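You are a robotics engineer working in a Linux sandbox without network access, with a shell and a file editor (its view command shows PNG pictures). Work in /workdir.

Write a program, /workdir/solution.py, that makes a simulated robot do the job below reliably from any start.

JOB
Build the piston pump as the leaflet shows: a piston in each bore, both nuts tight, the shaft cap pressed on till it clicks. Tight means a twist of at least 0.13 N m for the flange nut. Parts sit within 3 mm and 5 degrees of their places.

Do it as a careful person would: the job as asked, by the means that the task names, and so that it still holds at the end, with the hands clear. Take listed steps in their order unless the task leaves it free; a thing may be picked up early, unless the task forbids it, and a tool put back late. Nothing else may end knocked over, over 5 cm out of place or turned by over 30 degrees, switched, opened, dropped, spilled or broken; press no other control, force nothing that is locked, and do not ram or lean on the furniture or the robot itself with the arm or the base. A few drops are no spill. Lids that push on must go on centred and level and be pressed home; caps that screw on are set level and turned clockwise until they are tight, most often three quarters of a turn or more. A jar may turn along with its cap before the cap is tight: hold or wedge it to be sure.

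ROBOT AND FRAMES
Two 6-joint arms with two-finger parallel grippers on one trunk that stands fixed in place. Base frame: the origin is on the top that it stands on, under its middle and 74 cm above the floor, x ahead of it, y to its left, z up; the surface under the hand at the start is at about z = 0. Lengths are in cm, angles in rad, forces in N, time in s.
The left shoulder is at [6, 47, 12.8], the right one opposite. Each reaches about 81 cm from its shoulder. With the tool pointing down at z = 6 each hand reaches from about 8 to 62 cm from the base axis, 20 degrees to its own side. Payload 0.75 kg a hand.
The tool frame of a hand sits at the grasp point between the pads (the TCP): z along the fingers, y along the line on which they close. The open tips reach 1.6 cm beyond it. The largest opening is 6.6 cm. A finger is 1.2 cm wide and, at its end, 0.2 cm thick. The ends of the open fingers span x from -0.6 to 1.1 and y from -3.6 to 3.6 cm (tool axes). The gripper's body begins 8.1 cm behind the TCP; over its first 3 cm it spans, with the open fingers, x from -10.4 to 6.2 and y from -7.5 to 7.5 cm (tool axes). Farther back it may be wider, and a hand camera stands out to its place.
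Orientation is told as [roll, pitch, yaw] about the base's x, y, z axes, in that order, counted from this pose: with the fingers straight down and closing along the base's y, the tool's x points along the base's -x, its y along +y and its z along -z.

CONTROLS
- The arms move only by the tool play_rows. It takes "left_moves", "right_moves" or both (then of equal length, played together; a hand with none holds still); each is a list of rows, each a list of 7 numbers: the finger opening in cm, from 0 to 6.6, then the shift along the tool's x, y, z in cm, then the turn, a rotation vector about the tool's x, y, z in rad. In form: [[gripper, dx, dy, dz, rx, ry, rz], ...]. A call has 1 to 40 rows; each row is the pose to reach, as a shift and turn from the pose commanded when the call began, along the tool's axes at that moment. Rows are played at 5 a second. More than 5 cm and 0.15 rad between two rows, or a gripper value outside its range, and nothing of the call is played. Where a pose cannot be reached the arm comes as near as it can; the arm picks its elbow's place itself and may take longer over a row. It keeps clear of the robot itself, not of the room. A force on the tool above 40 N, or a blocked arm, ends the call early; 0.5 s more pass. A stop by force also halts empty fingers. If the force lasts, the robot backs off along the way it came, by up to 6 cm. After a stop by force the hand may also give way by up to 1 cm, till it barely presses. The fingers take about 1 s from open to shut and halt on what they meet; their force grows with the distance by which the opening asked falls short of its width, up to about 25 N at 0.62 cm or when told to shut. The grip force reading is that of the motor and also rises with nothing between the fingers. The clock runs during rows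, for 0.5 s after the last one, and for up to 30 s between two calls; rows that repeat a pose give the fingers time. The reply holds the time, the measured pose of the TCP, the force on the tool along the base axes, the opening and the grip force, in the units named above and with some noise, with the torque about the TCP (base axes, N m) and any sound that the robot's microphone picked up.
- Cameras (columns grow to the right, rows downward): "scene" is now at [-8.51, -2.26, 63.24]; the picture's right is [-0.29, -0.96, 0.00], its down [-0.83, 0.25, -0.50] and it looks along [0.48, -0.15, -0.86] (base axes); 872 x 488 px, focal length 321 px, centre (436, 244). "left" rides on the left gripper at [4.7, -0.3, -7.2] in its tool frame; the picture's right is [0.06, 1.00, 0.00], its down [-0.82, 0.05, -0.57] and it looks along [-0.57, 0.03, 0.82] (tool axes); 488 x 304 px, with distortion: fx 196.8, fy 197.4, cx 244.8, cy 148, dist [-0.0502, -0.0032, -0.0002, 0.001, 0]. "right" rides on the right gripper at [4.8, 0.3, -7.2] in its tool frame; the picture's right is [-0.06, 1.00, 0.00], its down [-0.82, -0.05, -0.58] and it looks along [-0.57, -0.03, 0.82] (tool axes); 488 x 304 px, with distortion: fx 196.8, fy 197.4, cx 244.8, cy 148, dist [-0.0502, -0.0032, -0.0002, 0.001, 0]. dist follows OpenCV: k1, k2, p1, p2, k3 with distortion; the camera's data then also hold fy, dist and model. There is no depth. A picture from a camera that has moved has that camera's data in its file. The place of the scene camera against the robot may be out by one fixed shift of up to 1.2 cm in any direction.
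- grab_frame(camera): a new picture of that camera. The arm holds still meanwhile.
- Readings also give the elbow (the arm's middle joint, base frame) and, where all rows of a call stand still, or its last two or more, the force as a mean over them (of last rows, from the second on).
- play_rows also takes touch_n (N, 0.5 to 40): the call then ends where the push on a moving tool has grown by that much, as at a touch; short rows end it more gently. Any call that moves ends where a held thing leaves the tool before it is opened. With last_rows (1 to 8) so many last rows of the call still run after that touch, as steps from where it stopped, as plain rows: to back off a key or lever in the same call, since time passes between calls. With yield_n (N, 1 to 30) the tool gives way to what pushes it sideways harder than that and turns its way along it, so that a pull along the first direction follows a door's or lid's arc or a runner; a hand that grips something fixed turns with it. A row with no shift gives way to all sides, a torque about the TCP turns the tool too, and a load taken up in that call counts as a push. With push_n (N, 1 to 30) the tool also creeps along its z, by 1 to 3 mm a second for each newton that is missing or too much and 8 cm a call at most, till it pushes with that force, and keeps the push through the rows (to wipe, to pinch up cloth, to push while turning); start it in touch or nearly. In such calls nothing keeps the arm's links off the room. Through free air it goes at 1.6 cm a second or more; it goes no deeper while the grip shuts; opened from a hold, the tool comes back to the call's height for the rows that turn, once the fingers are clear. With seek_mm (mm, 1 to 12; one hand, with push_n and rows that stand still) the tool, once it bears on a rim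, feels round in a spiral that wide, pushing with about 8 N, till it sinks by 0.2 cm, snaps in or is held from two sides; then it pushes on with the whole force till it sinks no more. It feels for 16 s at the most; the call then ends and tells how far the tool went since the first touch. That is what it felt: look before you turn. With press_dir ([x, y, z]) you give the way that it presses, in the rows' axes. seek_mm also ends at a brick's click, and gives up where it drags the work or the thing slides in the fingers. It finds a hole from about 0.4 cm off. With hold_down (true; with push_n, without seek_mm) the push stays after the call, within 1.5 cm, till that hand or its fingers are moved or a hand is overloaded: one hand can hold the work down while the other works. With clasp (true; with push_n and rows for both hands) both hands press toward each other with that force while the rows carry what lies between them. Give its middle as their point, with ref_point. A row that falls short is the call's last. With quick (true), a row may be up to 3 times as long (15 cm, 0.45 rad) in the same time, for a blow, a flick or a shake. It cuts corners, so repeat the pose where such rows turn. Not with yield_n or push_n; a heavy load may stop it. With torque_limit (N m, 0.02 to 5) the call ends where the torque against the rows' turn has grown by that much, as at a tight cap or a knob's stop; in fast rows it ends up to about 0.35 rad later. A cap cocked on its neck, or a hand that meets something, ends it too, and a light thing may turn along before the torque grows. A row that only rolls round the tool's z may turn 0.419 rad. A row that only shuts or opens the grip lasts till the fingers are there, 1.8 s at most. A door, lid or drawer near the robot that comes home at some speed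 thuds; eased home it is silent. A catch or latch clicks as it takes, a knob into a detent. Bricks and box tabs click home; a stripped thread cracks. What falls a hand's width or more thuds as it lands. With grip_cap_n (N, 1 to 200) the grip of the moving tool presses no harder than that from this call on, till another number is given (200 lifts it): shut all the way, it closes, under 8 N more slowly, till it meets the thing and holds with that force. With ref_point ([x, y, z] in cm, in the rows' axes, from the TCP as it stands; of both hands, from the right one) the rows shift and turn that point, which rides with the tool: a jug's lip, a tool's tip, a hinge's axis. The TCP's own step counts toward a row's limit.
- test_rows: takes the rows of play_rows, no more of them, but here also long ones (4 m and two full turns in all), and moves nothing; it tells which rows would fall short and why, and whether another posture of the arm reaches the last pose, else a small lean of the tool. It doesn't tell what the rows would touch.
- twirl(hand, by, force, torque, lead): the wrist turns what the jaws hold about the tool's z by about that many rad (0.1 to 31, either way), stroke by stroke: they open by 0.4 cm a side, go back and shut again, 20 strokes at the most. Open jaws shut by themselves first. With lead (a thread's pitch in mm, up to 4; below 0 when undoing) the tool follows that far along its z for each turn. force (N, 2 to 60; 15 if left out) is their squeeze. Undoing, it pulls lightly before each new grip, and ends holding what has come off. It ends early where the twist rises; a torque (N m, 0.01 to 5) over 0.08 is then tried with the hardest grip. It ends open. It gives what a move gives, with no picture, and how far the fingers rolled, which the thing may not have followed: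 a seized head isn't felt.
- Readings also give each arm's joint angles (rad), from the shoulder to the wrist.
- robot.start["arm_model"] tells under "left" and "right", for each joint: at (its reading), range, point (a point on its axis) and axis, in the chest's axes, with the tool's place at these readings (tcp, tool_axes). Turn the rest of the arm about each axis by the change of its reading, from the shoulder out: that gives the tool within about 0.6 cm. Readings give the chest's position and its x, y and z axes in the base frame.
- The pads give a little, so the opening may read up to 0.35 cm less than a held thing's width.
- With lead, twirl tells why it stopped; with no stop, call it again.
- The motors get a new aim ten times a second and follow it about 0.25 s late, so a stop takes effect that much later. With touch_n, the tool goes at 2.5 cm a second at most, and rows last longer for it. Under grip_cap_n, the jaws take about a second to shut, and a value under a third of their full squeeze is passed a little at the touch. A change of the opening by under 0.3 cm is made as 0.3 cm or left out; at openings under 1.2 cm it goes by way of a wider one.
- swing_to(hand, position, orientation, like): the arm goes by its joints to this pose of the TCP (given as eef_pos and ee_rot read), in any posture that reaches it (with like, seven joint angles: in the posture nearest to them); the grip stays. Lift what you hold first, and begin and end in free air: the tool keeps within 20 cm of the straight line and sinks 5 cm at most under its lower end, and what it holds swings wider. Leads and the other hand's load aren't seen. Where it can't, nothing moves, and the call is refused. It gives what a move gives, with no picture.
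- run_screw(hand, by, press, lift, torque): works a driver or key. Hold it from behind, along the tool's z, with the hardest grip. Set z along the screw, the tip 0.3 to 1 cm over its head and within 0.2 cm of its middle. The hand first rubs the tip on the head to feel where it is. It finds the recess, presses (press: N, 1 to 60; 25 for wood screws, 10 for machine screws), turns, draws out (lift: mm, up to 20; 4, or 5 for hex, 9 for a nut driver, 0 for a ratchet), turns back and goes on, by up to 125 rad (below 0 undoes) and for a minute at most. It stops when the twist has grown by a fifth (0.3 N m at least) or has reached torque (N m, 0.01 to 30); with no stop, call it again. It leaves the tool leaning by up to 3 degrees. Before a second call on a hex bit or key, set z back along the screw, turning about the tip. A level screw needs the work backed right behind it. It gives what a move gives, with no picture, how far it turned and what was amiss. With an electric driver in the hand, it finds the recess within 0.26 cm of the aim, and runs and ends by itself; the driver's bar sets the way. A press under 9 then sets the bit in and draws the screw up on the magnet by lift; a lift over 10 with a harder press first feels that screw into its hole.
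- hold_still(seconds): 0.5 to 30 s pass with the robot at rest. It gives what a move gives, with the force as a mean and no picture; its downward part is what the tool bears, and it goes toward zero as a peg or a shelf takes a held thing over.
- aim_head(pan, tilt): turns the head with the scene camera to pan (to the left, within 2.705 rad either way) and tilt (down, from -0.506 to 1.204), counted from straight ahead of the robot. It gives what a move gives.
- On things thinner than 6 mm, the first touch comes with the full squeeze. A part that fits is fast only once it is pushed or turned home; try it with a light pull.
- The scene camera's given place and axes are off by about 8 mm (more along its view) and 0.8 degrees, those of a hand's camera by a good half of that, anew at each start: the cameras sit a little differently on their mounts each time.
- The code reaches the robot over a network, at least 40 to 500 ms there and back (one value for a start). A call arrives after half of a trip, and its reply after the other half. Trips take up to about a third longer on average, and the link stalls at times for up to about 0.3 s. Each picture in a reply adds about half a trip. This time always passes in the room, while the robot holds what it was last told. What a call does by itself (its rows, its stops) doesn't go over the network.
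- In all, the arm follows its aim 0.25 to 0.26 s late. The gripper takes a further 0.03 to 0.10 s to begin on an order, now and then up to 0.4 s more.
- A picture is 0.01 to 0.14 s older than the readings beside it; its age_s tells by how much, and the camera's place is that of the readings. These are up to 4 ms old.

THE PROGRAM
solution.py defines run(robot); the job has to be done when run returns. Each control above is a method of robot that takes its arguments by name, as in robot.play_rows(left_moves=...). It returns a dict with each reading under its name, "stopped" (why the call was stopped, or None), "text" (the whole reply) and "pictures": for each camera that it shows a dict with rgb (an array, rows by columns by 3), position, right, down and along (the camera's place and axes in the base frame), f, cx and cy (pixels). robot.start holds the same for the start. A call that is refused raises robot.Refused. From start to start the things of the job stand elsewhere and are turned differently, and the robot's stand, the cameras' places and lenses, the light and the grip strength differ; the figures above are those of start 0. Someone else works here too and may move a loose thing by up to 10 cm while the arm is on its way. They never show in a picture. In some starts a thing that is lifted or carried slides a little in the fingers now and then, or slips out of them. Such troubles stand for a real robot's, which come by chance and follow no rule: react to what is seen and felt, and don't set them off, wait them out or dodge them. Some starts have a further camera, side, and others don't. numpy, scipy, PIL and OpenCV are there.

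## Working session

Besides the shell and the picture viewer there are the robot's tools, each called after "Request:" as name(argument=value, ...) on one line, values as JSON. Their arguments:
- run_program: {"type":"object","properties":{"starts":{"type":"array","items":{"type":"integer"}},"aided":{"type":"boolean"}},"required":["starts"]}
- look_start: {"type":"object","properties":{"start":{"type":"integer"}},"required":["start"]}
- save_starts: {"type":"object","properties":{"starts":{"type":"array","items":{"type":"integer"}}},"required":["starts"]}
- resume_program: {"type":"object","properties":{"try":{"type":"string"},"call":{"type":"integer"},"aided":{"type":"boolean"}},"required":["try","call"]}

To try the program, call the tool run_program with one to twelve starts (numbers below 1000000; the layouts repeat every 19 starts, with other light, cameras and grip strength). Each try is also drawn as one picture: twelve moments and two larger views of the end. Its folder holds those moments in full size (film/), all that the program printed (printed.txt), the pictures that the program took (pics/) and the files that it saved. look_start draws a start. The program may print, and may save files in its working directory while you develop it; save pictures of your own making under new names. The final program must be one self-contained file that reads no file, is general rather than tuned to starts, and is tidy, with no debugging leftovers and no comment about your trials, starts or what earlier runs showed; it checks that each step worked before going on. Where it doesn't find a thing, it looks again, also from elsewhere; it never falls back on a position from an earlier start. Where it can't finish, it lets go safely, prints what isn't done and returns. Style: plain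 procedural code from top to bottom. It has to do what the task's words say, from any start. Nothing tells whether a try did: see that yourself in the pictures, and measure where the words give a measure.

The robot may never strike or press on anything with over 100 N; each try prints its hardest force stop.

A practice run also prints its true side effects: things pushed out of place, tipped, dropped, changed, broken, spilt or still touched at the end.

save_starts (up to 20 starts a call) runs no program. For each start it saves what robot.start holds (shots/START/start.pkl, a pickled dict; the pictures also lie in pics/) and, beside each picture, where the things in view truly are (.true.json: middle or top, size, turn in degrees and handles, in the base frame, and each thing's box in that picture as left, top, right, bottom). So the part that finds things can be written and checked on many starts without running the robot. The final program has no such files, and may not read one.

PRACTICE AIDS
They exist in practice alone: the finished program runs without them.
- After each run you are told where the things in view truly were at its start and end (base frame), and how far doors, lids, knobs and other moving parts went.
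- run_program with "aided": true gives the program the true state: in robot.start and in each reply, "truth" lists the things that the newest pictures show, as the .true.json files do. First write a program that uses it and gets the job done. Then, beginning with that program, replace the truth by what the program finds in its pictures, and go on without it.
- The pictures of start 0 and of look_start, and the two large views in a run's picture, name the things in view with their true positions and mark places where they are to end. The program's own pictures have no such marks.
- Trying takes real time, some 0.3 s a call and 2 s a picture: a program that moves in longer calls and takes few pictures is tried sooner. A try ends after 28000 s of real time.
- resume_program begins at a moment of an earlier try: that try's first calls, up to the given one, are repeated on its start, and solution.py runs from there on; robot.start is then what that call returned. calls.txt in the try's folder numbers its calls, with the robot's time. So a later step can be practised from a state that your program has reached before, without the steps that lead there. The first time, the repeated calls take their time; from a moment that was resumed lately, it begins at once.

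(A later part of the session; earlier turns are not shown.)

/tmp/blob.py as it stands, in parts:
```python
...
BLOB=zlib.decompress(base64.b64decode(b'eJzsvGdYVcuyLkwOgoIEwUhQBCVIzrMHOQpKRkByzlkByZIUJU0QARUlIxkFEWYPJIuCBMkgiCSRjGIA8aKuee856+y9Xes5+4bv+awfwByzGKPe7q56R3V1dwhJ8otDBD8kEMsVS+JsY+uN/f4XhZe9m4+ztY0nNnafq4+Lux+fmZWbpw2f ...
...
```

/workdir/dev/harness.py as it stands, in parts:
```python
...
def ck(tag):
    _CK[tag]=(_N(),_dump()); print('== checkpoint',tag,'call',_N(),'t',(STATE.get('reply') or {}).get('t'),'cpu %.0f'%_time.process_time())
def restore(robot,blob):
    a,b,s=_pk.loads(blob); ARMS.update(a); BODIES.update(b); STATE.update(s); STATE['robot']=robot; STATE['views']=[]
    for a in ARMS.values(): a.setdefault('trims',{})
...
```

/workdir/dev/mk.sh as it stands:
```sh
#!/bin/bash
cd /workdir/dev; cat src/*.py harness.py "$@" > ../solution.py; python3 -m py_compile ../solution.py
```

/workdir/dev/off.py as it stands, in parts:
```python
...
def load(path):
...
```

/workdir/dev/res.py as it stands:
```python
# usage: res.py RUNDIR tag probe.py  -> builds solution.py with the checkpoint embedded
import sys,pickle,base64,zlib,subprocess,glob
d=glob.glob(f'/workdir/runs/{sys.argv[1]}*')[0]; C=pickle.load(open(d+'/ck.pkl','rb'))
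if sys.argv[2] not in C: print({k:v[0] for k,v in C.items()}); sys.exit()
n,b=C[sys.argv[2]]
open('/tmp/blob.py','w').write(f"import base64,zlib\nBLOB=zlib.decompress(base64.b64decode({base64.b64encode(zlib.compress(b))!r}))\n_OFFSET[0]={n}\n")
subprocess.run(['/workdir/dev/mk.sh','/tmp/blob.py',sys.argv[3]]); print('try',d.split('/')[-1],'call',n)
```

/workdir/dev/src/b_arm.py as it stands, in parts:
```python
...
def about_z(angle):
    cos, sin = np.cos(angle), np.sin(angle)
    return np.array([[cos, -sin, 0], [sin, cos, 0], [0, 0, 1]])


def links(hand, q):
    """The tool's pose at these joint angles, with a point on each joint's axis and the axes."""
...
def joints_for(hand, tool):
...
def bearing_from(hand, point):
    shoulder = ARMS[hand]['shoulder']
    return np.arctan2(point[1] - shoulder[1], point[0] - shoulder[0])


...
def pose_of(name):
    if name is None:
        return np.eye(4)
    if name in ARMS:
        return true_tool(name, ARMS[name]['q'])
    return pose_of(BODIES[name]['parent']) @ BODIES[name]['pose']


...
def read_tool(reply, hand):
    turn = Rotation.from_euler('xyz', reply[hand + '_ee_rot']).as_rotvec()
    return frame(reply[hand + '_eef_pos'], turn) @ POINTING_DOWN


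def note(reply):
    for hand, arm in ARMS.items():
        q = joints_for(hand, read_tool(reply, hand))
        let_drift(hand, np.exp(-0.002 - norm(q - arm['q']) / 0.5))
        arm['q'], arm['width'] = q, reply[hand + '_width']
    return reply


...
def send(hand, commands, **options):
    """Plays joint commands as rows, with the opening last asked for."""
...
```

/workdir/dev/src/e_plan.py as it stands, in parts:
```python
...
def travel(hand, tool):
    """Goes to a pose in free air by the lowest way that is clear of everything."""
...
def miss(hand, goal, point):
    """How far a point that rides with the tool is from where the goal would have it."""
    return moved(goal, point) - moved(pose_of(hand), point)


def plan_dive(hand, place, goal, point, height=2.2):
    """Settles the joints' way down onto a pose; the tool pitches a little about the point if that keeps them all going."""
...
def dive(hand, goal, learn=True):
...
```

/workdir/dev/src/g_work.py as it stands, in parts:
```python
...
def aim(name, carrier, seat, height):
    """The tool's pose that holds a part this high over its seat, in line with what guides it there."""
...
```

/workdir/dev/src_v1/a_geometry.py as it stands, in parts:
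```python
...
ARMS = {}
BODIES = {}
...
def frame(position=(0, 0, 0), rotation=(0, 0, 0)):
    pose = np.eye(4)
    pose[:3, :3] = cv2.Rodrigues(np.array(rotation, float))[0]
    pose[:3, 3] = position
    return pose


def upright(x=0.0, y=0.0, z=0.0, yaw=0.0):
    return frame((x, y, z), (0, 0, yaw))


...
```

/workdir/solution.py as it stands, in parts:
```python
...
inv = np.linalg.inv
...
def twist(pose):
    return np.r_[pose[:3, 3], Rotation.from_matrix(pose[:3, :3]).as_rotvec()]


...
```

```bash
cd /workdir/dev; cat lib.py; cat > t10.py <<'E'
import pickle,sys
from lib import *
np.set_printoptions(precision=2,suppress=True,linewidth=220)
L=pickle.load(open('/workdir/runs/022_start0/log.pkl','rb'))
ARMS['left']={'shoulder':np.array([6,47,12.8])}
h='left'
print(L[30][2]['text'])
cmd=None
C=pickle.load(open('/workdir/runs/020_start0/ck.pkl','rb'))['piston 1 taken']
cmd=links(h,pickle.loads(C[1])[0][h]['command'])[0]
for i,(n,kw,r) in enumerate(L):
    if n=='play_rows' and h+'_moves' in kw and isinstance(r,dict):
        row=kw[h+'_moves'][-1]; cmd=cmd@frame(row[1:4],row[4:])
        T=read_tool(r,h); q=joints_for(h,T); qc=joints_for(h,cmd)
        _,P,A=links(h,q); F=np.array(r[h+'_force']); M=np.array(r[h+'_wrist_torque'])
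        tau=(A*(M+np.cross((T[:3,3]-P)/100,F))).sum(1)
        j=np.array(r[h+'_joint angles']); 
        print(174+i,len(kw[h+'_moves']),'%.1f'%r['t'],'cmd-q',((qc-q)*1e3).round(1),'tau',tau,'j',(j*1e3).round(0).astype(int))
E
python3 t10.py
```

```text
import glob,pickle,types,sys,time,json
exec(compile(''.join(open(f).read() for f in sorted(glob.glob('/workdir/dev/src/*.py'))),'src','exec'))
np.set_printoptions(precision=3,suppress=True,linewidth=220)
def overlay(view,names,S=3,col=((255,0,255),(0,255,255),(0,255,0),(0,0,255),(255,255,0))):
    im=cv2.resize(np.clip(view['image'],0,255).astype(np.uint8),None,fx=S,fy=S,interpolation=cv2.INTER_CUBIC)[...,::-1].copy()
    for k,n in enumerate(names):
        e,_=visible_edges(view,n)
        for u in project(view,moved(inv(pose_of(view['camera']))@pose_of(n),e[:,:3])): cv2.circle(im,tuple(np.round(((u+.5)*S-.5)*16).astype(int).tolist()),int(5*S+2),col[k%len(col)],-1,cv2.LINE_AA,4)
    return im
def sheet(ims,cols,f):
    ims=ims+[0*ims[0]]*(-len(ims)%cols); cv2.imwrite(f,np.vstack([np.hstack(ims[k:k+cols]) for k in range(0,len(ims),cols)]))
def reset(start):
    ARMS.clear(); BODIES.clear(); STATE.clear(); begin(types.SimpleNamespace(start=start))
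t: 318.7
left_eef_pos: [25.4, -0.3, 16.93]
left_ee_rot: [-0.056, -0.009, 0.381]
left_force: [-0.7, 2.2, 0.3]
left_wrist_torque: [0.02, 0.01, -0.01]
left_width: 1.43
left_grasp_force: 25.1
left_joint angles: [1.185, 0.518, 0.0, 1.021, -0.007, 1.546, 1.564]
left_elbow: [13.5, 28.4, 35.91]
right_eef_pos: [31.08, -46.06, 36.58]
right_ee_rot: [0.019, -0.026, 0.035]
right_force: [0.5, -0.9, -0.2]
right_wrist_torque: [-0.03, 0.0, -0.02]
right_width: 3.97
right_grasp_force: 0.2
right_joint angles: [0.021, -0.272, 0.0, 1.388, 0.023, 2.002, -0.005]
right_elbow: [3.6, -47.01, 43.3]
left joints allow a turn about the tool's z of: [4.538, -1.396]
chest position: [0.0, -0.0, 12.8]
chest axes: [[1.0, 0.0, 0.0], [0.0, 1.0, 0.0], [0.0, 0.0, 1.0]]
head pan, tilt: [-0.293, 1.044]
175 24 260.5 cmd-q [  3.2  -0.1 -27.3  -1.9  14.5  -1.4] tau [-0.03  1.56  3.15 -0.02  2.05 -0.01] j [1190  508    0 1004   -7 1566 1571]
177 11 264.3 cmd-q [ 0.5 -0.6 -7.   1.5  7.3  2.5] tau [ 0.25 -1.62 -1.31  0.06 -0.24 -0.  ] j [1187  510    0 1028   -7 1534 1567]
178 12 267.6 cmd-q [-0.  -2.4 -5.  -0.8  2.8  3. ] tau [-0.21 -1.09 -1.   -0.06 -0.24 -0.01] j [1189  517    0 1019   -7 1550 1569]
179 12 270.9 cmd-q [ 2.1 -6.3 -0.4 -1.8  0.   1.7] tau [ 0.04 -1.27 -1.32  0.   -0.45 -0.01] j [1192  520    0 1018   -7 1550 1567]
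180 3 272.4 cmd-q [ 2.  -7.9 -2.9 -1.8  1.2  1.7] tau [ 0.06 -0.12  0.72 -0.01  0.66 -0.02] j [1192  529    0 1019   -7 1546 1567]
181 3 273.8 cmd-q [ 1.2 -6.4 -7.8 -0.8  2.5  1. ] tau [-0.46  0.75  1.58 -0.2   0.97 -0.  ] j [1192  538    0 1021   -7 1548 1567]
182 3 275.3 cmd-q [  0.8  -8.7 -11.9   0.1   0.9   0.7] tau [ 0.    1.07  2.97 -0.04  2.09  0.02] j [1190  546    0 1026   -7 1550 1567]
183 14 279.0 cmd-q [-0.3  0.1 -8.5  3.7  7.3  0.6] tau [-0.02 -1.11 -0.99  0.03 -0.26  0.02] j [1189  513    0 1025   -3 1543 1567]
184 3 280.4 cmd-q [-0.3 -8.3 -9.5 -0.4  1.7  0.7] tau [0.44 1.14 2.26 0.1  1.41 0.01] j [1189  538    0 1025   -5 1548 1567]
185 3 281.9 cmd-q [-0.4 -0.6 -9.7 -0.4  5.2  0.6] tau [ 0.02 -0.72 -0.52 -0.02 -0.01  0.01] j [1189  538    0 1025   -5 1545 1567]
186 14 285.6 cmd-q [ 1.2 -2.7 -9.8  0.9  8.   3. ] tau [-0.24 -1.27 -1.55 -0.14 -0.66 -0.01] j [1192  517    0 1023   -5 1543 1571]
187 3 287.2 cmd-q [ 0.4 -8.5 -7.1  0.9  2.2  2.4] tau [-0.03  0.7   2.12 -0.02  1.53 -0.01] j [1190  545    0 1025   -5 1546 1571]
188 14 290.9 cmd-q [ 0.3 -5.8  0.3  3.1  2.7  4.3] tau [ 0.28 -0.81 -0.79  0.08 -0.21  0.04] j [1190  518    0 1012   -5 1550 1571]
189 3 292.5 cmd-q [ 0.5 -5.4 -7.8 -2.9  6.3  4.4] tau [ 0.24 -0.2   0.74  0.05  0.71 -0.02] j [1190  524    0 1021   -9 1545 1571]
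190 3 294.0 cmd-q [ 0.6 -6.  -9.  -1.9  3.2  4.6] tau [-0.06  0.42  1.36 -0.05  0.97 -0.  ] j [1190  531    0 1021   -9 1548 1571]
191 3 295.5 cmd-q [-0.2 -5.7 -6.4 -1.9  1.3  3.8] tau [ 0.   -0.23  0.27  0.01  0.45  0.  ] j [1190  532    0 1021   -9 1548 1571]
192 3 297.1 cmd-q [  0.5 -11.   -6.7  -2.9  -3.1   4.7] tau [-0.31  0.94  2.36 -0.09  1.63 -0.01] j [1190  545    0 1021   -9 1555 1571]
193 3 298.6 cmd-q [ 0.6 -6.6 -6.2 -2.9 -2.1  4.7] tau [-0.2  -0.39  0.07 -0.11  0.38 -0.01] j [1190  545    0 1019   -9 1552 1571]
194 14 302.4 cmd-q [-0.9 -8.7 -2.3  0.1  3.3  1.8] tau [ 0.08  0.05  0.9   0.02  0.73 -0.02] j [1190  522    0 1018   -9 1548 1569]
195 3 303.9 cmd-q [ -0.6  -1.4 -12.    0.    9.7   2.2] tau [ 0.13 -0.51  0.13  0.01  0.34 -0.01] j [1189  531    0 1025   -7 1541 1569]
196 13 307.4 cmd-q [ 0.5 -5.4 -3.3  1.9  3.9  2.4] tau [-0.12 -1.29 -1.13 -0.1  -0.28 -0.03] j [1190  517    0 1021   -5 1546 1569]
197 3 308.8 cmd-q [ 0.  -4.2 -7.4 -0.1  6.8  2. ] tau [ 0.02 -0.23 -0.11 -0.06  0.07 -0.02] j [1190  532    0 1023   -9 1545 1569]
198 13 312.3 cmd-q [ 2.5 -3.9 -3.1 -0.   3.   6.2] tau [-0.35 -0.81 -0.73 -0.22 -0.15 -0.05] j [1192  515    0 1018   -7 1548 1571]
199 1 313.4 cmd-q [ 2.2 -5.1 -4.3  0.1  3.5  4. ] tau [-0.05 -0.58 -0.36 -0.01  0.05 -0.01] j [1190  517    0 1019   -7 1548 1571]
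200 1 314.5 cmd-q [ 2.1 -7.3 -1.7  0.2  1.   1.9] tau [-0.26  0.02  0.35 -0.14  0.34 -0.03] j [1189  517    0 1019   -7 1546 1567]
201 1 315.5 cmd-q [ 2.  -7.3 -2.   0.3  1.4 -0.2] tau [ 0.11 -0.49 -0.19  0.05  0.14  0.01] j [1187  517    0 1019   -7 1546 1566]
202 1 316.6 cmd-q [ 1.4 -6.2 -5.2  0.5  3.5 -2.8] tau [ 0.39 -0.72 -0.61  0.2  -0.08 -0.01] j [1183  517    0 1021   -7 1546 1564]
203 1 317.6 cmd-q [-2.6 -7.  -4.7  0.5  2.9 -2.8] tau [ 0.33 -0.01  0.51  0.13  0.5  -0.01] j [1183  518    0 1021   -7 1546 1564]
204 1 318.7 cmd-q [-3.5 -7.  -5.5  0.4  3.6 -1.7] tau [ 0.09 -0.23  0.37  0.03  0.48  0.01] j [1185  518    0 1021   -7 1546 1564]
205 1 319.8 cmd-q [-3.8 -6.8 -6.7  0.4  4.7 -2. ] tau [-0.06 -0.3   0.41  0.01  0.58  0.  ] j [1187  518    0 1021   -7 1546 1564]
206 1 320.9 cmd-q [-2.8 -9.7 -2.5  0.3  1.3  1. ] tau [ 0.2  -0.41 -0.27  0.12 -0.    0.04] j [1189  518    0 1021   -7 1546 1567]
207 1 322.0 cmd-q [-2.9 -9.8 -3.4  0.4  2.3 -1.1] tau [ 0.58  0.42  1.21  0.21  0.83 -0.01] j [1192  520    0 1021   -7 1546 1566]
208 1 323.1 cmd-q [-3.8 -8.8 -5.7  0.3  3.6 -0. ] tau [-0.08 -0.62 -0.62 -0.05 -0.24  0.01] j [1192  520    0 1021   -7 1546 1566]
209 1 324.3 cmd-q [-2.6 -9.1 -6.8  0.3  5.   0.2] tau [0.3  0.58 0.53 0.06 0.2  0.01] j [1196  520    0 1021   -7 1546 1566]
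210 1 325.4 cmd-q [ -2.1 -11.   -4.7   0.3   0.7   0.7] tau [ 0.01  0.06  0.45 -0.    0.41  0.04] j [1196  520    0 1021   -7 1546 1566]
211 1 326.4 cmd-q [ -1.7 -10.   -6.9   0.3   0.   -0.9] tau [0.29 0.77 2.14 0.09 1.49 0.02] j [1197  520    0 1021   -7 1546 1566]
212 1 327.5 cmd-q [ -1.1 -10.8  -6.9   0.3  -2.2  -0.2] tau [0.33 1.03 2.29 0.06 1.51 0.01] j [1197  522    0 1021   -7 1548 1566]
213 1 328.6 cmd-q [ -0.8 -12.8  -3.4   0.3  -0.7   0. ] tau [ 0.19 -0.42 -0.59  0.04 -0.24 -0.  ] j [1197  524    0 1019   -9 1543 1566]
214 1 329.7 cmd-q [ -0.8 -12.4  -4.8   0.3   6.3   0.1] tau [-0.02 -0.03  0.39 -0.06  0.29  0.02] j [1197  524    0 1021   -9 1539 1566]
215 1 330.8 cmd-q [ -0.6 -12.2  -5.8   0.3   9.1   0.3] tau [-0.13 -0.47 -0.96 -0.1  -0.66 -0.01] j [1197  524    0 1021   -9 1539 1566]
216 1 331.9 cmd-q [ -0.6 -12.6  -6.2   0.3   9.8   0.2] tau [-0.04 -0.35 -0.9  -0.1  -0.66 -0.01] j [1197  524    0 1021   -9 1539 1566]
217 1 332.9 cmd-q [ -0.5 -11.9  -8.2   0.3  13.2   0.4] tau [-0.19 -1.18 -1.63 -0.12 -0.91  0.01] j [1197  524    0 1023   -9 1541 1567]
218 1 333.9 cmd-q [ -0.9 -13.6  -6.7   0.3  13.4  -0.1] tau [-0.15 -0.9  -1.26 -0.1  -0.74  0.01] j [1197  524    0 1023   -9 1541 1567]
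219 1 335.1 cmd-q [  0.3 -13.1  -7.9   2.2   6.    1.2] tau [ 0.07  0.04  0.45 -0.03  0.32 -0.01] j [1197  524    0 1025   -5 1550 1566]
220 1 336.2 cmd-q [  0.1 -12.3  -9.6   2.2   8.9   1. ] tau [-0.05  0.43  0.79 -0.14  0.45 -0.03] j [1197  524    0 1025   -7 1550 1566]
221 1 337.2 cmd-q [ -0.3 -13.6  -7.5   2.2   3.2   0.6] tau [ 0.05 -0.04  0.03 -0.02  0.03  0.01] j [1197  525    0 1023   -5 1557 1566]
222 1 338.3 cmd-q [ -0.4 -13.2  -6.5   2.2   3.8   0.6] tau [ 0.31 -0.29 -0.42  0.12 -0.19 -0.02] j [1197  525    0 1025   -7 1557 1566]
223 1 339.3 cmd-q [ -0.4 -14.9  -2.2   2.2   1.2   0.6] tau [ 0.26 -0.15 -0.32  0.14 -0.17  0.  ] j [1197  525    0 1025   -7 1557 1566]
224 1 340.4 cmd-q [ -0.7 -13.9  -3.2   2.2  -1.8   0.3] tau [ 0.4   0.93  1.49  0.12  0.82 -0.01] j [1197  525    0 1025   -5 1562 1566]
225 1 341.4 cmd-q [ -0.8 -14.4  -0.6   2.2  -1.9   0.1] tau [-0.33 -0.87 -0.93 -0.17 -0.31 -0.03] j [1197  525    0 1025   -7 1562 1566]
226 1 342.5 cmd-q [ -0.2 -15.3  -0.2   2.2   0.6   0.8] tau [ 0.06 -0.84 -1.3   0.02 -0.66  0.03] j [1197  525    0 1026   -7 1560 1566]
227 12 345.8 cmd-q [-0.4 -5.4 -1.2 -0.6  2.9  0.8] tau [-0.17 -0.87 -1.11 -0.04 -0.47 -0.04] j [1190  515    0 1068   -9 1496 1566]
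```

```bash
cd /workdir/dev; cat > p11.py <<'E'
def main(robot):
    restore(robot,BLOB)
    name='piston 1'; h='left'; arm=ARMS[h]; seat=upright(2.1,0,0.95)
    foot=BODIES[name]['pose'][:3,3]
    travel(h,aim(name,'barrel',seat,7.35))
    P=(pose_of('barrel')@seat)[:3,3]+(0,0,4.4)
    plan_dive(h,'piston',aim(name,'barrel',seat,4.35),foot)
    G=aim(name,'barrel',seat,4.35+2.2)
    def watch(tag,n,step=None):
        R=[]
        for k in range(n):
            r=send(h,[arm['command']+(0 if step is None else step(k))]) if step else note(robot.hold_still(seconds=0.7))
            R.append(np.r_[-(about_z(bearing_from(h,P)).T@miss(h,G,foot)*10),(arm['command']-arm['q'])*1e3,np.array(r[h+'_joint angles'])[[1,3,5]]*1e3,r['t']])
        R=np.array(R); print(tag,'dt %.1f'%np.diff(R[:,-1]).mean())
        for i,nm in enumerate(('rad','tan','z')): print('  %-4s'%nm,' '.join('%5.1f'%v for v in R[:,i]))
        for i,nm in ((4,'c-q1'),(5,'c-q2'),(7,'c-q4')): print('  %-4s'%nm,' '.join('%5.0f'%v for v in R[:,i]))
        for i,nm in ((9,'j1'),(10,'j2'),(11,'j4')): print('  %-4s'%nm,' '.join('%5.0f'%v for v in R[:,i]-R[0,i]))
    for z in range(3): dive(h,G)
    watch('still',25)
    dive(h,G); watch('zero rows',25,lambda k:0)
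    dive(h,G); watch('centre',25,lambda k:(k==0)*np.array([-2,0,-6,-3,5,-3])/1e3)
    dive(h,G); watch('centre all',25,lambda k:(k==0)*np.array([-2,-20,-6,-3,5,-3])/1e3)
    dive(h,G); watch('ramp',25,lambda k:(k==0)*np.array([-2,0,-6,-3,5,-3])/1e3+np.array([0,0.6,0,0,0,0])/1e3)
E
python3 res.py 020 'piston 1 taken' p11.py
```

```text
try 020_start0 call 174
```

Request:
resume_program(try="020_start0", call=174)

```text
start 0: the program ran to its end; ended at 433 s after 133 calls; force stops 0; side effects: pump piston is still touched; picture: runs/023_start0/film.png
truly, at the start (base frame, cm): valve plate middle [43.1, 32.2, 2.7], turned -99.0 degrees; cylinder barrel middle [9.4, -13.6, 2.5], turned -91.0 degrees; guide collar middle [19.4, -20.8, 1.9], turned -91.0 degrees; retainer plate middle [41.8, 23.8, 2.6], turned -99.0 degrees; piston middle [5.6, 26.7, 3.6], turned -106.0 degrees; piston middle [4.5, 22.9, 3.6], turned -106.0 degrees; piston middle [3.4, 19.0, 3.6], turned -106.0 degrees; piston middle [2.3, 15.2, 3.6], turned -106.0 degrees; piston middle [8.9, 23.7, 3.6], turned -106.0 degrees; piston middle [7.8, 19.9, 3.6], turned -106.0 degrees; piston middle [6.7, 16.0, 3.6], turned -106.0 degrees; drive shaft middle [19.2, -31.8, 6.6], turned -91.0 degrees; thrust plate middle [40.5, 15.4, 2.7], turned -99.0 degrees; shaft bearing middle [19.1, -26.3, 1.8], turned -91.0 degrees; pump housing middle [31.3, -31.8, 4.9], turned -99.0 degrees; flange nut middle [14.6, -20.7, 1.9], turned -91.0 degrees
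truly, at the end (base frame, cm): valve plate middle [23.5, 0.0, 4.3], turned -88.0 degrees; cylinder barrel middle [23.5, 0.0, 7.1], turned -89.0 degrees; guide collar middle [23.5, 0.0, 9.3], turned -89.0 degrees; retainer plate middle [23.5, 0.0, 9.8], turned -141.0 degrees; piston middle [25.4, 0.4, 13.7], turned 13.0 degrees; piston middle [4.5, 22.9, 3.6], turned -106.0 degrees; piston middle [3.4, 19.0, 3.6], turned -106.0 degrees; piston middle [2.3, 15.2, 3.6], turned -106.0 degrees; piston middle [8.9, 23.7, 3.6], turned -106.0 degrees; piston middle [7.8, 19.9, 3.6], turned -106.0 degrees; piston middle [6.7, 16.0, 3.6], turned -106.0 degrees; drive shaft middle [19.2, -31.8, 6.6], turned -91.0 degrees; thrust plate middle [40.5, 15.4, 2.7], turned -99.0 degrees; shaft bearing middle [19.1, -26.3, 1.8], turned -91.0 degrees; pump housing middle [31.3, -31.8, 4.9], turned -99.0 degrees; flange nut middle [14.6, -20.7, 1.9], turned -91.0 degrees
   0.3   0.3   0.3   0.3   0.4   0.4   0.4   0.4   0.5   0.5   0.5   0.6   0.6   0.6   0.7   0.7   0.7   0.8   0.8   1.0   1.0   1.0
  c-q1   -24   -23   -23   -23   -23   -23   -23   -23   -23   -23   -23   -23   -22   -22   -22   -22   -22   -22   -22   -22   -22   -22   -22   -22   -23
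  c-q2    -7   -10   -11   -10   -10   -10   -10   -10   -10   -10   -10   -10   -11   -11   -10   -10   -10   -10   -10   -10   -10   -10    -9    -9    -8
  c-q4    -4     4     4     4     4     4     4     4     4     4     4     3     5     5     4     4     4     4     4     4     4     4     3     3     3
  j1       0     0     0     0     0     0     0     0     0    -2    -2    -2    -2    -2    -2    -2    -2    -2    -2    -2    -2    -2    -2    -2    -2
  j2       0     0     0     0     0     0     0     2     2     2     2     2     2     2     2     2     2     2     2     2     2     2     2     2     2
  j4       0    -5    -5    -5    -5    -5    -5    -5    -5    -5    -7    -7    -7    -7    -7    -7    -7    -7    -7    -7    -7    -7    -7    -7    -7
ramp dt 1.1
  rad    0.0  -0.1   0.1   0.1  -1.0  -1.0  -0.9  -0.7  -0.7  -0.6  -0.6  -0.6  -0.6  -0.9  -0.9  -0.8  -0.8  -0.8  -0.5  -0.3  -0.5  -0.4  -0.5  -0.3  -0.2
  tan   -0.4  -0.5  -0.4  -0.5  -0.8  -0.9  -0.9  -0.8  -0.8  -0.9  -0.9  -1.1  -1.1  -1.2  -1.2  -1.3  -1.3  -1.2  -1.2  -1.2  -1.3  -1.2  -1.2  -1.1  -1.1
  z     -1.2  -1.3  -1.6  -1.7  -3.5  -3.7  -3.7  -3.7  -3.8  -3.9  -4.0  -4.0  -4.2  -5.0  -5.2  -5.3  -5.5  -5.7  -6.0  -6.9  -7.2  -7.4  -7.8  -7.9  -8.0
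  c-q1    -3    -4    -5    -4    -7    -7    -6    -6    -6    -6    -5    -5    -4    -4    -4    -3    -3    -2    -3    -3    -4    -4    -2    -3    -3
  c-q2   -13   -11   -10   -11   -11   -11   -10    -9   -10    -9   -10   -10   -10   -11   -12   -12   -12   -13   -12   -14   -13   -13   -15   -14   -13
  c-q4    11     8     9     9     5     5     5     4     5     5     5     5     6     6     6     7     7     8     8    11     9     9    11    11    11
  j1       0     0     2     2     5     5     7     7     7     7     7     9     9    10    10    10    10    10    12    12    12    12    12    14    14
  j2       0     0     0     0     0    -2    -2    -4    -4    -4    -4    -4    -4    -4    -4    -4    -4    -4    -4     0     0     0     0     0     0
  j4       0     0     0     2     5     5     7     7     7     7     7     7     7     5     5     5     5     5     4     2     2     2     2     2     0
```

```bash
cd /workdir; cat runs/023_start0/printed.txt
```

```text
still dt 1.6
  rad   -0.1  -0.4  -0.2  -0.3  -0.4  -0.5  -0.5  -0.5  -0.7  -0.9  -0.9  -0.9  -1.1  -1.0  -1.0  -1.0  -0.7  -0.7  -0.8  -0.8  -0.7  -1.1  -1.1  -1.1  -1.0
  tan    0.1   0.2   0.0   0.0  -0.0  -0.1  -0.0  -0.0  -0.0   0.1   0.1   0.1   0.0  -0.0  -0.0  -0.0   0.2   0.2   0.2   0.2   0.3   0.2   0.2   0.2   0.2
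  z     -1.1  -1.6  -2.3  -2.8  -3.2  -3.5  -3.7  -3.9  -4.1  -4.5  -4.7  -4.9  -5.1  -5.3  -5.5  -5.6  -5.7  -5.8  -6.0  -6.1  -6.2  -6.5  -6.6  -6.7  -6.8
  c-q1    -4    -4    -5    -5    -5    -7    -7    -7    -8    -7    -7    -7    -8    -9    -9    -9   -10   -10   -11   -11   -11   -10   -10   -10   -10
  c-q2    -6    -6    -8    -9   -10    -9    -9   -10    -9   -11   -12   -13   -11   -11   -12   -12   -11   -11   -10   -11   -11   -14   -15   -15   -15
  c-q4     4     3     5     5     7     5     5     6     4     6     6     7     5     5     6     6     6     6     5     6     6     8     8     9     9
  j1       0     0     2     2     2     2     2     3     3     3     3     3     5     5     5     5     5     5     7     7     7     7     7     7     7
  j2       0     1     1     1     3     3     3     3     5     5     5     5     5     5     5     5     5     5     5     5     5     5     5     5     5
  j4       0     0     0     0     0    -2    -2    -2    -2    -2    -2    -2    -2    -2    -2    -2    -2    -2    -2    -2    -2    -2    -2    -2    -2
zero rows dt 1.1
  rad    0.2  -0.1  -0.1   0.1  -0.1  -0.2  -0.2  -0.4  -0.5  -0.4  -0.4  -0.4  -0.3  -0.3  -0.3  -0.3  -0.3  -0.4  -0.5  -0.5  -0.5  -0.5  -0.7  -0.7  -0.7
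  tan   -0.6  -0.5  -0.4  -0.4  -0.4  -0.3  -0.2  -0.2  -0.2  -0.1  -0.1  -0.1   0.1   0.1   0.1   0.1   0.2   0.2   0.2   0.2   0.2   0.2   0.1   0.1   0.1
  z     -1.3  -1.7  -2.0  -2.3  -2.7  -2.9  -3.2  -3.3  -3.4  -3.6  -3.8  -3.9  -4.0  -4.1  -4.2  -4.4  -4.5  -4.6  -4.8  -4.9  -5.0  -5.1  -5.2  -5.3  -5.5
  c-q1    -5    -5    -4    -5    -6    -6    -6    -8    -7    -7    -7    -7   -10   -10   -10   -10   -10    -9   -11   -11   -11   -11   -10   -10   -10
  c-q2    -6    -7    -8    -8    -7    -8    -9    -7    -9    -9   -10   -10    -6    -6    -7    -7    -8    -9    -7    -7    -7    -7    -9   -10   -10
  c-q4     5     5     6     7     5     6     7     4     5     6     6     7     3     4     4     5     5     5     3     3     3     4     5     5     6
  j1       0     0     0     0     0     1     1     1     1     1     1     3     3     3     3     3     3     3     5     5     5     5     5     5     5
  j2       0     0     2     2     2     3     3     3     3     3     3     3     3     3     3     3     3     3     3     3     3     3     3     3     3
  j4       0     0     0     0     0     0     0     0     0     0     0     0     0     0     0     0     0     0     0     0     0     0     0     0     0
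centre dt 1.1
  rad   -0.4  -0.4  -0.1  -0.1  -0.1  -0.1  -0.1  -0.3  -0.2  -0.2  -0.4  -0.5  -0.5  -0.5  -0.4  -0.4  -0.6  -0.6  -0.6  -0.6  -0.6  -0.5  -0.6  -0.6  -0.6
  tan   -0.5  -0.5  -0.7  -0.7  -0.7  -0.8  -0.8  -0.7  -0.7  -0.7  -0.8  -1.0  -1.0  -1.0  -1.1  -1.1  -1.0  -1.0  -1.0  -1.0  -1.0  -1.1  -1.1  -1.1  -1.1
  z     -1.1  -1.2  -1.4  -1.5  -1.7  -1.8  -1.9  -1.9  -2.1  -2.2  -2.3  -2.4  -2.5  -2.6  -2.7  -2.9  -3.2  -3.3  -3.4  -3.5  -3.7  -3.7  -3.8  -3.9  -4.0
  c-q1    -2    -2    -4    -4    -3    -6    -6    -5    -5    -5    -7    -6    -6    -6    -7    -6    -7    -7    -7    -7    -7    -7    -9    -9    -9
  c-q2   -16   -16   -14   -15   -16   -12   -13   -14   -14   -14   -12   -13   -13   -14   -14   -14   -15   -16   -16   -16   -17   -16   -13   -14   -14
  c-q4    11    12    11    12    13     9    10    10    11    11     8     9     9     9    10    10    11    11    11    12    12    12     9     9    10
  j1       0     0     0     0     2     2     2     2     2     4     4     4     4     4     4     5     5     5     5     5     5     5     7     7     7
  j2       0     0     0     0    -2    -2    -2    -2    -2    -2    -2    -2    -2    -2    -2    -2    -2    -2    -2    -2    -2    -2    -2    -2    -2
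  j4       0     0     0     0     0     0     2     2     2     2     2     2     2     2     2     2     2     2     2     2     2     2     2     2     2
centre all dt 1.1
  rad   -2.1  -1.0  -1.0  -0.9  -0.9  -0.9  -0.9  -0.9  -0.9  -0.9  -0.9  -0.9  -0.9  -0.9  -0.8  -0.8  -0.8  -0.8  -0.8  -0.8  -0.8  -0.8  -0.8  -0.8  -0.8
  tan   -0.0   0.3   0.2   0.2   0.2   0.2   0.2   0.1   0.1   0.1   0.1   0.1   0.1  -0.1  -0.1  -0.1  -0.1  -0.1  -0.1  -0.1  -0.1  -0.1  -0.4  -0.4  -0.5
  z      0.5   0.3   0.3   0.3   0.3   0.3   0.3   0.4   0.4   0.4   0.4   0.5   0.5   0.5   0.6   0.6   0.6   0.7   0.7   0.7   0.8   0.8   1.0   1.0   1.0
  c-q1   -24   -23   -23   -23   -23   -23   -23   -23   -23   -23   -23   -23   -22   -22   -22   -22   -22   -22   -22   -22   -22   -22   -22   -22   -23
  c-q2    -7   -10   -11   -10   -10   -10   -10   -10   -10   -10   -10   -10   -11   -11   -10   -10   -10   -10   -10   -10   -10   -10    -9    -9    -8
  c-q4    -4     4     4     4     4     4     4     4     4     4     4     3     5     5     4     4     4     4     4     4     4     4     3     3     3
  j1       0     0     0     0     0     0     0     0     0    -2    -2    -2    -2    -2    -2    -2    -2    -2    -2    -2    -2    -2    -2    -2    -2
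  j2       0     0     0     0     0     0     0     2     2     2     2     2     2     2     2     2     2     2     2     2     2     2     2     2     2
  j4       0    -5    -5    -5    -5    -5    -5    -5    -5    -5    -7    -7    -7    -7    -7    -7    -7    -7    -7    -7    -7    -7    -7    -7    -7
ramp dt 1.1
  rad    0.0  -0.1   0.1   0.1  -1.0  -1.0  -0.9  -0.7  -0.7  -0.6  -0.6  -0.6  -0.6  -0.9  -0.9  -0.8  -0.8  -0.8  -0.5  -0.3  -0.5  -0.4  -0.5  -0.3  -0.2
  tan   -0.4  -0.5  -0.4  -0.5  -0.8  -0.9  -0.9  -0.8  -0.8  -0.9  -0.9  -1.1  -1.1  -1.2  -1.2  -1.3  -1.3  -1.2  -1.2  -1.2  -1.3  -1.2  -1.2  -1.1  -1.1
  z     -1.2  -1.3  -1.6  -1.7  -3.5  -3.7  -3.7  -3.7  -3.8  -3.9  -4.0  -4.0  -4.2  -5.0  -5.2  -5.3  -5.5  -5.7  -6.0  -6.9  -7.2  -7.4  -7.8  -7.9  -8.0
  c-q1    -3    -4    -5    -4    -7    -7    -6    -6    -6    -6    -5    -5    -4    -4    -4    -3    -3    -2    -3    -3    -4    -4    -2    -3    -3
  c-q2   -13   -11   -10   -11   -11   -11   -10    -9   -10    -9   -10   -10   -10   -11   -12   -12   -12   -13   -12   -14   -13   -13   -15   -14   -13
  c-q4    11     8     9     9     5     5     5     4     5     5     5     5     6     6     6     7     7     8     8    11     9     9    11    11    11
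  j1       0     0     2     2     5     5     7     7     7     7     7     9     9    10    10    10    10    10    12    12    12    12    12    14    14
  j2       0     0     0     0     0    -2    -2    -4    -4    -4    -4    -4    -4    -4    -4    -4    -4    -4    -4     0     0     0     0     0     0
  j4       0     0     0     2     5     5     7     7     7     7     7     7     7     5     5     5     5     5     4     2     2     2     2     2     0
```

```bash
cd /workdir/dev; cat > t11.py <<'E'
import pickle,sys
from lib import *
np.set_printoptions(precision=1,suppress=True,linewidth=220)
L=pickle.load(open('/workdir/runs/023_start0/log.pkl','rb'))
ARMS['left']={'shoulder':np.array([6,47,12.8])}
h='left'
C=pickle.load(open('/workdir/runs/020_start0/ck.pkl','rb'))['piston 1 taken']
cmd=links(h,pickle.loads(C[1])[0][h]['command'])[0]
for i,(n,kw,r) in enumerate(L):
    if n=='play_rows' and h+'_moves' in kw and isinstance(r,dict):
        row=kw[h+'_moves'][-1]; cmd=cmd@frame(row[1:4],row[4:])
    if i>0 and (i>100 or i%6==0):
        T=read_tool(r,h); q=joints_for(h,T); qc=joints_for(h,cmd)
        j=np.array(r[h+'_joint angles'])[[0,1,3,4,5,6]]*(-1,1,1,-1,1,-1)
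        R=about_z(q[0]).T
        print(174+i,'cmd-j',((qc-j)*1e3).round(0),'F',R@r[h+'_force'],'M',100*R@r[h+'_wrist_torque'],'fk(j)-pos mm',10*R@(links(h,j)[0]-T)[:3,3],'rot',twist(links(h,j)[0]@inv(T))[3:]@R.T*1e3)
print(L[-1][1]); print(L[-1][2]['text'][:600]); print(L[-1][2].keys())
E
python3 t11.py; head -c 1500 ../runs/023_start0/calls.txt; ls -la --time-style=full-iso ../runs/023_start0 ../solution.py
```

```text
180 cmd-j [ 2. -6. -7.  1.  5. -1.] F [0.1 0.3 1.4] M [-2.6  9.7 -1. ] fk(j)-pos mm [ 0.4 -0.7 -0.7] rot [-1.8 -0.5 -1.7]
186 cmd-j [ 2. -9. -9.  1.  7. -1.] F [-1.5  0.1  0.6] M [-2.4  7.4  2. ] fk(j)-pos mm [ 0.5 -0.5 -0.5] rot [-1.8 -0.6 -1.8]
192 cmd-j [  2. -11. -11.  -1.   7.  -1.] F [-1.7  0.  -0.1] M [4.5 0.4 2. ] fk(j)-pos mm [ 0.5 -0.1 -0.6] rot [ 0.2 -0.5 -1.8]
198 cmd-j [  2. -13. -11.  -1.   7.  -1.] F [-1.8 -0.7 -0.1] M [-1.9  0.7  4. ] fk(j)-pos mm [ 0.3 -0.3 -0.9] rot [ 0.2  0.5 -1.8]
204 cmd-j [-0. -8. -2.  4.  6. -1.] F [ 2.3 -0.2  3. ] M [-4.5 15.8 -1. ] fk(j)-pos mm [ 0.9  0.4 -0.9] rot [-1.8  0.4  0.2]
210 cmd-j [-0. -9. -7.  2.  6. -1.] F [0.1 0.8 0.6] M [-2.8 11.9  3. ] fk(j)-pos mm [ 0.3  0.4 -0.9] rot [0.2 1.4 0.3]
216 cmd-j [ -0. -11.  -7.   2.   6.  -1.] F [-2.   0.1 -1. ] M [-0.7 -1.9  2. ] fk(j)-pos mm [ 0.5  0.3 -0.8] rot [0.2 1.4 0.2]
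222 cmd-j [ -0. -11.  -7.   2.   6.  -1.] F [-1.6  0.9 -0.2] M [-1.3 -0.6 -1. ] fk(j)-pos mm [ 0.4 -0.  -0.1] rot [ 0.2 -0.6 -1.8]
228 cmd-j [ -0. -13.  -7.   2.   6.  -1.] F [-2.1 -0.7  0. ] M [-0.2 -3.2 -3. ] fk(j)-pos mm [ 0.7  0.1 -0.4] rot [-0.8 -0.6 -1.8]
234 cmd-j [  0.  -4. -15.  -1.  13.  -4.] F [-4.5  0.3 -1.3] M [ -1.3 -11.3   1. ] fk(j)-pos mm [ 0.2 -0.2 -0.3] rot [ 1.2 -0.6 -1.7]
240 cmd-j [  0.  -8. -13.  -1.  11.  -4.] F [-3.7  0.6 -1. ] M [-4.3 -8.  -4. ] fk(j)-pos mm [ 0.4 -0.1 -1.1] rot [-0.8  1.4 -1.7]
246 cmd-j [  0.  -9. -13.  -1.  11.  -4.] F [-3.5 -0.2  0. ] M [ 0.8 -3.5  0. ] fk(j)-pos mm [ 0.5  0.3 -0.9] rot [-0.8  0.4 -1.7]
252 cmd-j [  2.  -9. -13.  -2.  11.  -4.] F [-3.3  0.  -0.7] M [-2.2 -0.2 -1. ] fk(j)-pos mm [ 0.5 -0.5  0. ] rot [ 0.2 -0.6 -1.7]
258 cmd-j [ -2. -25.  -8.  -1.   4.   1.] F [2.4 0.8 1.7] M [ 3.2 16.   2. ] fk(j)-pos mm [ 0.5 -0.1 -0.5] rot [-1.1  0.4  1.3]
264 cmd-j [ -2. -25. -10.  -1.   4.   1.] F [ 1.8  0.2 -0.1] M [ 0.4 11.7  2. ] fk(j)-pos mm [ 0.1  0.1 -1.2] rot [-1.1  2.4  1.3]
270 cmd-j [ -2. -23. -10.  -1.   6.   1.] F [1.  0.3 0.5] M [2.8 4.3 1. ] fk(j)-pos mm [ 0.4  0.2 -0.3] rot [-0.1 -0.6  1.3]
275 cmd-j [ -2. -23. -10.  -1.   6.   1.] F [0.8 0.  0. ] M [1.7 6.9 5. ] fk(j)-pos mm [ 0.4  0.3 -0.5] rot [-0.1 -0.6  1.3]
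276 cmd-j [ -2. -23. -10.  -1.   6.   1.] F [ 0.3 -0.2  0.2] M [ 3.2 -0.2  2. ] fk(j)-pos mm [ 0.4  0.3 -0.5] rot [-0.1 -0.6  1.3]
277 cmd-j [ -2. -23. -10.  -1.   6.   1.] F [1.  0.3 0.2] M [0.9 5.  2. ] fk(j)-pos mm [ 0.4  0.3 -0.6] rot [-0.1 -0.6  1.3]
278 cmd-j [ -2. -23. -10.  -1.   6.   1.] F [1.2 0.4 0. ] M [3.9 7.1 1. ] fk(j)-pos mm [ 0.4  0.3 -0.6] rot [-0.1 -0.6  1.3]
279 cmd-j [ -2. -23. -10.  -1.   6.   1.] F [ 0.6 -0.4  0.7] M [4.3 2.6 1. ] fk(j)-pos mm [ 0.4  0.6 -0.8] rot [-0.1 -0.6  1.3]
280 cmd-j [ -2. -23. -10.  -1.   6.   1.] F [ 1.4 -0.6 -0.2] M [ 3.  2. -2.] fk(j)-pos mm [ 0.4  0.6 -0.8] rot [-0.1 -0.6  1.3]
281 cmd-j [ -2. -23. -10.  -1.   6.   1.] F [-0.4 -0.1  0.4] M [ 5.4  5.4 -3. ] fk(j)-pos mm [ 0.3  0.6 -0.8] rot [-0.1 -0.6  1.3]
282 cmd-j [ 0. -6. -7.  4.  7.  3.] F [ 2.6 -0.4  2.7] M [-4.1 11.3  1. ] fk(j)-pos mm [ 0.4  0.2 -1.2] rot [-2.   0.4  0.2]
283 cmd-j [ -2.  -5. -13.  -1.  12.   0.] F [-4.6  0.3 -1.1] M [ -5.7 -11.7   0. ] fk(j)-pos mm [ 0.3  0.6 -0.8] rot [-0.   0.4  0.3]
284 cmd-j [ -2.  -4. -13.  -1.  12.   0.] F [-4.1  0.2 -0.9] M [ -6.7 -11.3   0. ] fk(j)-pos mm [ 0.4  0.6 -0.7] rot [-0.  -1.6  0.3]
285 cmd-j [ -2.  -6. -13.  -1.  12.   0.] F [-4.4  0.7 -1. ] M [ -4.4 -11.1  -1. ] fk(j)-pos mm [ 0.2  0.5 -1.4] rot [-0.   0.4  0.3]
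286 cmd-j [ -2.  -5. -13.  -1.  10.   0.] F [-4.8  0.7 -0.1] M [-3.  -7.4 -4. ] fk(j)-pos mm [-0.2  0.6 -1.3] rot [-0.   2.4  0.3]
287 cmd-j [ -2.  -8. -13.   3.   7.   0.] F [-9.1  0.2 -2.4] M [  1.1 -13.4   2. ] fk(j)-pos mm [ 0.1  0.1 -1. ] rot [-2.   0.4  1.1]
288 cmd-j [ -2.  -7. -11.   3.   7.   0.] F [-7.1 -0.1 -2. ] M [ -4.8 -17.5   0. ] fk(j)-pos mm [ 0.4  0.1 -0.2] rot [-2.  -1.6  1.1]
289 cmd-j [ -2.  -8. -11.   3.   5.   0.] F [-6.4  0.8 -1.5] M [ -6.3 -15.8  -4. ] fk(j)-pos mm [-0.   0.1 -1.2] rot [-2.   2.4  1.1]
290 cmd-j [-2. -8. -9.  3.  5.  0.] F [-6.  -0.1 -0.5] M [-7.4 -7.8  1. ] fk(j)-pos mm [ 0.2  0.1 -0.6] rot [-2.   0.4  1.1]
291 cmd-j [-2. -7. -9.  3.  5.  0.] F [-5.8 -0.2 -1.5] M [-1.5 -3.7 -2. ] fk(j)-pos mm [ 0.2  0.1 -0.5] rot [-2.   0.4  1.1]
292 cmd-j [-2. -7. -9.  3.  5.  0.] F [-3.4 -0.5  0.4] M [-0.7  8.9 -4. ] fk(j)-pos mm [ 0.1  0.1 -0.4] rot [-2.   0.4  1.1]
293 cmd-j [-2. -6. -9.  3.  5.  0.] F [-3.3  0.1 -0.7] M [-1.1  8.   0. ] fk(j)-pos mm [ 0.1  0.1 -0.3] rot [-2.   0.4  1.1]
294 cmd-j [-2. -7. -9.  3.  5.  0.] F [-3.8  0.3 -0.2] M [0.9 5.  0. ] fk(j)-pos mm [ 0.2  0.3 -1.3] rot [-2.   2.4  1.1]
295 cmd-j [-2. -7. -9.  3.  5.  0.] F [-2.4 -0.8  0.6] M [-3.7 12.3  0. ] fk(j)-pos mm [ 0.2  0.3 -1.1] rot [-2.   2.4  1.1]
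296 cmd-j [-2. -7. -9.  3.  7.  0.] F [-5.4  0.2 -0.2] M [-3.7  1.5  5. ] fk(j)-pos mm [ 0.8  0.5 -0.8] rot [-2.  -0.6  0.1]
297 cmd-j [ 0. -7. -9.  3.  7.  0.] F [-5.3  0.3 -0.6] M [-2.6 -1.1  0. ] fk(j)-pos mm [ 0.8 -0.5 -0.6] rot [-2.  -0.6 -1.9]
298 cmd-j [ 0. -6. -9.  3.  7.  0.] F [-3.9 -0.4 -0.9] M [-0.6  6.7  0. ] fk(j)-pos mm [ 0.7 -0.5 -0.5] rot [-2.  -0.6 -1.9]
299 cmd-j [ 0. -5. -9.  3.  7.  0.] F [-3.9 -0.9  0.1] M [ 0.4  6.3 -1. ] fk(j)-pos mm [ 0.7 -0.5 -0.3] rot [-2.  -0.6 -1.9]
300 cmd-j [ 0. -5. -9.  3.  7.  0.] F [-3.7 -0.  -0.3] M [1.5 3.7 1. ] fk(j)-pos mm [ 0.7 -0.6 -0.1] rot [-2.  -0.6 -1.9]
301 cmd-j [ 0. -6. -9.  3.  8.  0.] F [ 2.3 -0.8  1.6] M [-3.2 11.   2. ] fk(j)-pos mm [ 0.7 -0.6 -0.8] rot [-2.   0.4 -1.9]
302 cmd-j [  0.  -6. -13.   3.  10.   0.] F [2.9 0.3 2.8] M [-0.6 12.1  1. ] fk(j)-pos mm [ 0.2 -0.5 -1.1] rot [-2.   2.4 -1.9]
303 cmd-j [  0.  -5. -13.   3.  10.   0.] F [-1.4 -0.4  0.2] M [-3.5 -0.7 -3. ] fk(j)-pos mm [ 0.2 -0.4 -0.7] rot [-2.   0.4 -1.9]
304 cmd-j [  0.  -4. -13.   3.  10.   0.] F [-1.5  1.   0.1] M [2.6 1.1 1. ] fk(j)-pos mm [ 0.1 -0.6 -0.5] rot [-2.   0.4 -1.9]
305 cmd-j [  0.  -4. -13.   3.  10.   0.] F [-5.1  0.4 -0.1] M [-2.4  2.   3. ] fk(j)-pos mm [ 0.2 -0.6 -0.1] rot [-2.   0.4  1.1]
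306 cmd-j [  0.  -5. -13.   1.  10.   0.] F [-4.1 -0.4 -0.6] M [-2.  3. -4.] fk(j)-pos mm [ 0.1 -0.3 -1. ] rot [-0.   2.4  1.1]
307 cmd-j [  0.  -5. -13.   1.  12.   0.] F [0.9 0.5 1.7] M [-1.1 13.4  1. ] fk(j)-pos mm [ 0.4 -0.2 -0.9] rot [-0.   0.4  1.1]
{'left_moves': [[0.0, 0.0002443474419955294, -0.0008005602097167497, 0.030826775744785095, -0.0005999811433256651, 3.751514672976451e-08, 4.756705403329719e-06]]}
t: 432.7
left_eef_pos: [25.09, -0.52, 16.29]
left_ee_rot: [-0.047, -0.007, 0.378]
left_force: [0.8, -0.7, 1.7]
left_wrist_torque: [0.12, 0.06, 0.01]
left_width: 1.43
left_grasp_force: 25.2
left_joint angles: [1.192, 0.529, 0.0, 1.025, -0.007, 1.541, 1.571]
left_elbow: [13.51, 28.2, 35.7]
right_eef_pos: [31.04, -46.07, 36.59]
right_ee_rot: [0.019, -0.026, 0.037]
right_force: [0.3, 0.1, 0.0]
right_wrist_torque: [0.01, -0.01, 0.02]
right_width: 3.97
right_grasp_force: 0.1
right_joint angles: [0.021, -0.274, 0.0, 1.388, 0.023, 2.002, -0.007]
right_elbow: [3.59, -46.99, 43.29]
left joints allow a t
dict_keys(['stopped', 'text', 't', 'left_eef_pos', 'left_ee_rot', 'left_force', 'left_wrist_torque', 'left_width', 'left_grasp_force', 'left_joint angles', 'left_elbow', 'right_eef_pos', 'right_ee_rot', 'right_force', 'right_wrist_torque', 'right_width', 'right_grasp_force', 'right_joint angles', 'right_elbow', "left joints allow a turn about the tool's z of", 'chest position', 'chest axes', 'head pan, tilt', 'pictures'])
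1 2.4 s play_rows
2 3.5 s swing_to
3 6.4 s play_rows
4 7.5 s swing_to
5 9.5 s play_rows
6 9.8 s grab_frame
7 13.7 s play_rows
8 14.0 s grab_frame
9 17.8 s play_rows
10 18.2 s grab_frame
11 22.1 s play_rows
12 22.4 s grab_frame
13 25.9 s play_rows
14 26.3 s grab_frame
15 29.0 s play_rows
16 29.4 s grab_frame
17 32.0 s play_rows
18 33.9 s play_rows
19 34.3 s grab_frame
20 37.5 s play_rows
21 37.9 s grab_frame
22 40.8 s play_rows
23 41.2 s grab_frame
24 44.2 s play_rows
25 44.5 s grab_frame
26 47.3 s play_rows
27 47.6 s grab_frame
28 50.3 s play_rows
29 50.6 s grab_frame
30 53.3 s play_rows
31 59.1 s play_rows
32 59.4 s grab_frame
33 61.5 s play_rows
34 61.9 s grab_frame
35 63.4 s play_rows
36 65.0 s play_rows
37 66.2 s play_rows
38 66.5 s grab_frame
39 68.4 s play_rows
40 68.8 s grab_frame
41 71.0 s play_rows
42 71.4 s grab_frame
43 75.5 s play_rows
44 75.9 s grab_frame
45 77.8 s play_rows
46 79.2 s play_rows
47 80.2 s play_rows
48 81.4 s play_rows
49 82.5 s play_rows
50 82.9 s grab_frame
51 84.3 s play_rows
52 85.4 s play_rows
53 86.5 s play_rows
54 87.6 s play_rows
55 88.7 s play_rows
56 89.2 s grab_frame
57 90.9 s play_rows
58 92.4 s play_rows
59 94.0 s play_rows
60 94.3 s grab_frame
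61 97.0 s play_rows
62 99.1 s play_rows
63 99.4 s grab_frame
64 105.4 s play_rows
65 110.2 s play_rows
66 110.6 s grab_frame
67 112.8 s play_rows
68 113.2 s grab_frame
69 114.6 s play_rows
70 115.8 s play_rows
71 118.0 s play_rows
72 118.4 s grab_frame
73 120.3 s play_rows
74 120.7 s grab_frame
-rw-r--r-- 1 agent agent 202266 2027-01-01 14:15:43.310351382 +0000 ../solution.py

../runs/023_start0:
total 2176
drwxr-xr-x  4 agent agent    4096 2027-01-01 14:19:01.566480041 +0000 .
drwxr-xr-x 29 agent agent    4096 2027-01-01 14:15:54.658473209 +0000 ..
-rw-r--r--  1 agent agent    6655 1970-01-01 00:00:00.000000000 +0000 calls.txt
-rw-r--r--  1 agent agent       5 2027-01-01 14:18:39.241278546 +0000 ck.pkl
drwxr-xr-x  2 agent agent    4096 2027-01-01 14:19:01.550480040 +0000 film
-rw-r--r--  1 agent agent 1261124 1970-01-01 00:00:00.000000000 +0000 film.png
-rw-r--r--  1 agent agent  723437 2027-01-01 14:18:39.240250496 +0000 log.pkl
drwxr-xr-x  2 agent agent    4096 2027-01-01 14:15:55.736572362 +0000 pics
-rw-r--r--  1 agent agent    7139 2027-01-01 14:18:39.237149516 +0000 printed.txt
-rw-r--r--  1 agent agent  202266 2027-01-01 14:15:54.662838136 +0000 solution.py
```

```bash
cd /workdir/dev; cat > p12.py <<'E'
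def main(robot):
    restore(robot,BLOB)
    name='piston 1'; h='left'; arm=ARMS[h]; seat=upright(2.1,0,0.95)
    foot=BODIES[name]['pose'][:3,3]
    travel(h,aim(name,'barrel',seat,8.35))
    G=pose_of(h); B=about_z(arm['q'][0]).T
    c0=arm['q']+np.array([0,-21,-11,0,6,0])/1e3
    send(h,[c0]*3)
    def watch(tag,j,vals):
        R=[]
        for v in vals:
            r=send(h,[c0+np.eye(6)[j]*v/1e3])
            R.append(np.r_[v,B@r[h+'_force'],100*B@r[h+'_wrist_torque'],-B@miss(h,G,foot)*10,np.array(r[h+'_joint angles'])[[1,3,5]]*1e3])
        R=np.array(R); print(tag)
        for i,nm in ((0,'cmd'),(1,'Fr'),(3,'Fz'),(5,'My'),(7,'rad'),(9,'z')): print('  %-4s'%nm,' '.join('%5.1f'%v for v in R[:,i]))
        for i,nm in ((10,'j1'),(11,'j2'),(12,'j4')): print('  %-4s'%nm,' '.join('%5.0f'%v for v in R[:,i]-R[0,i]))
    tri=np.r_[0:6,6:-6:-1,-6:1]
    watch('shoulder',1,tri*1.5); watch('elbow',2,tri*0.7); watch('wrist',4,tri*0.7)
    watch('shoulder big',1,[0,9,0,-9,0,9,-9,9,-9,0]); watch('elbow big',2,[0,4,0,-4,0,4,-4,4,-4,0])
E
python3 res.py 020 'piston 1 taken' p12.py
```

```text
try 020_start0 call 174
```

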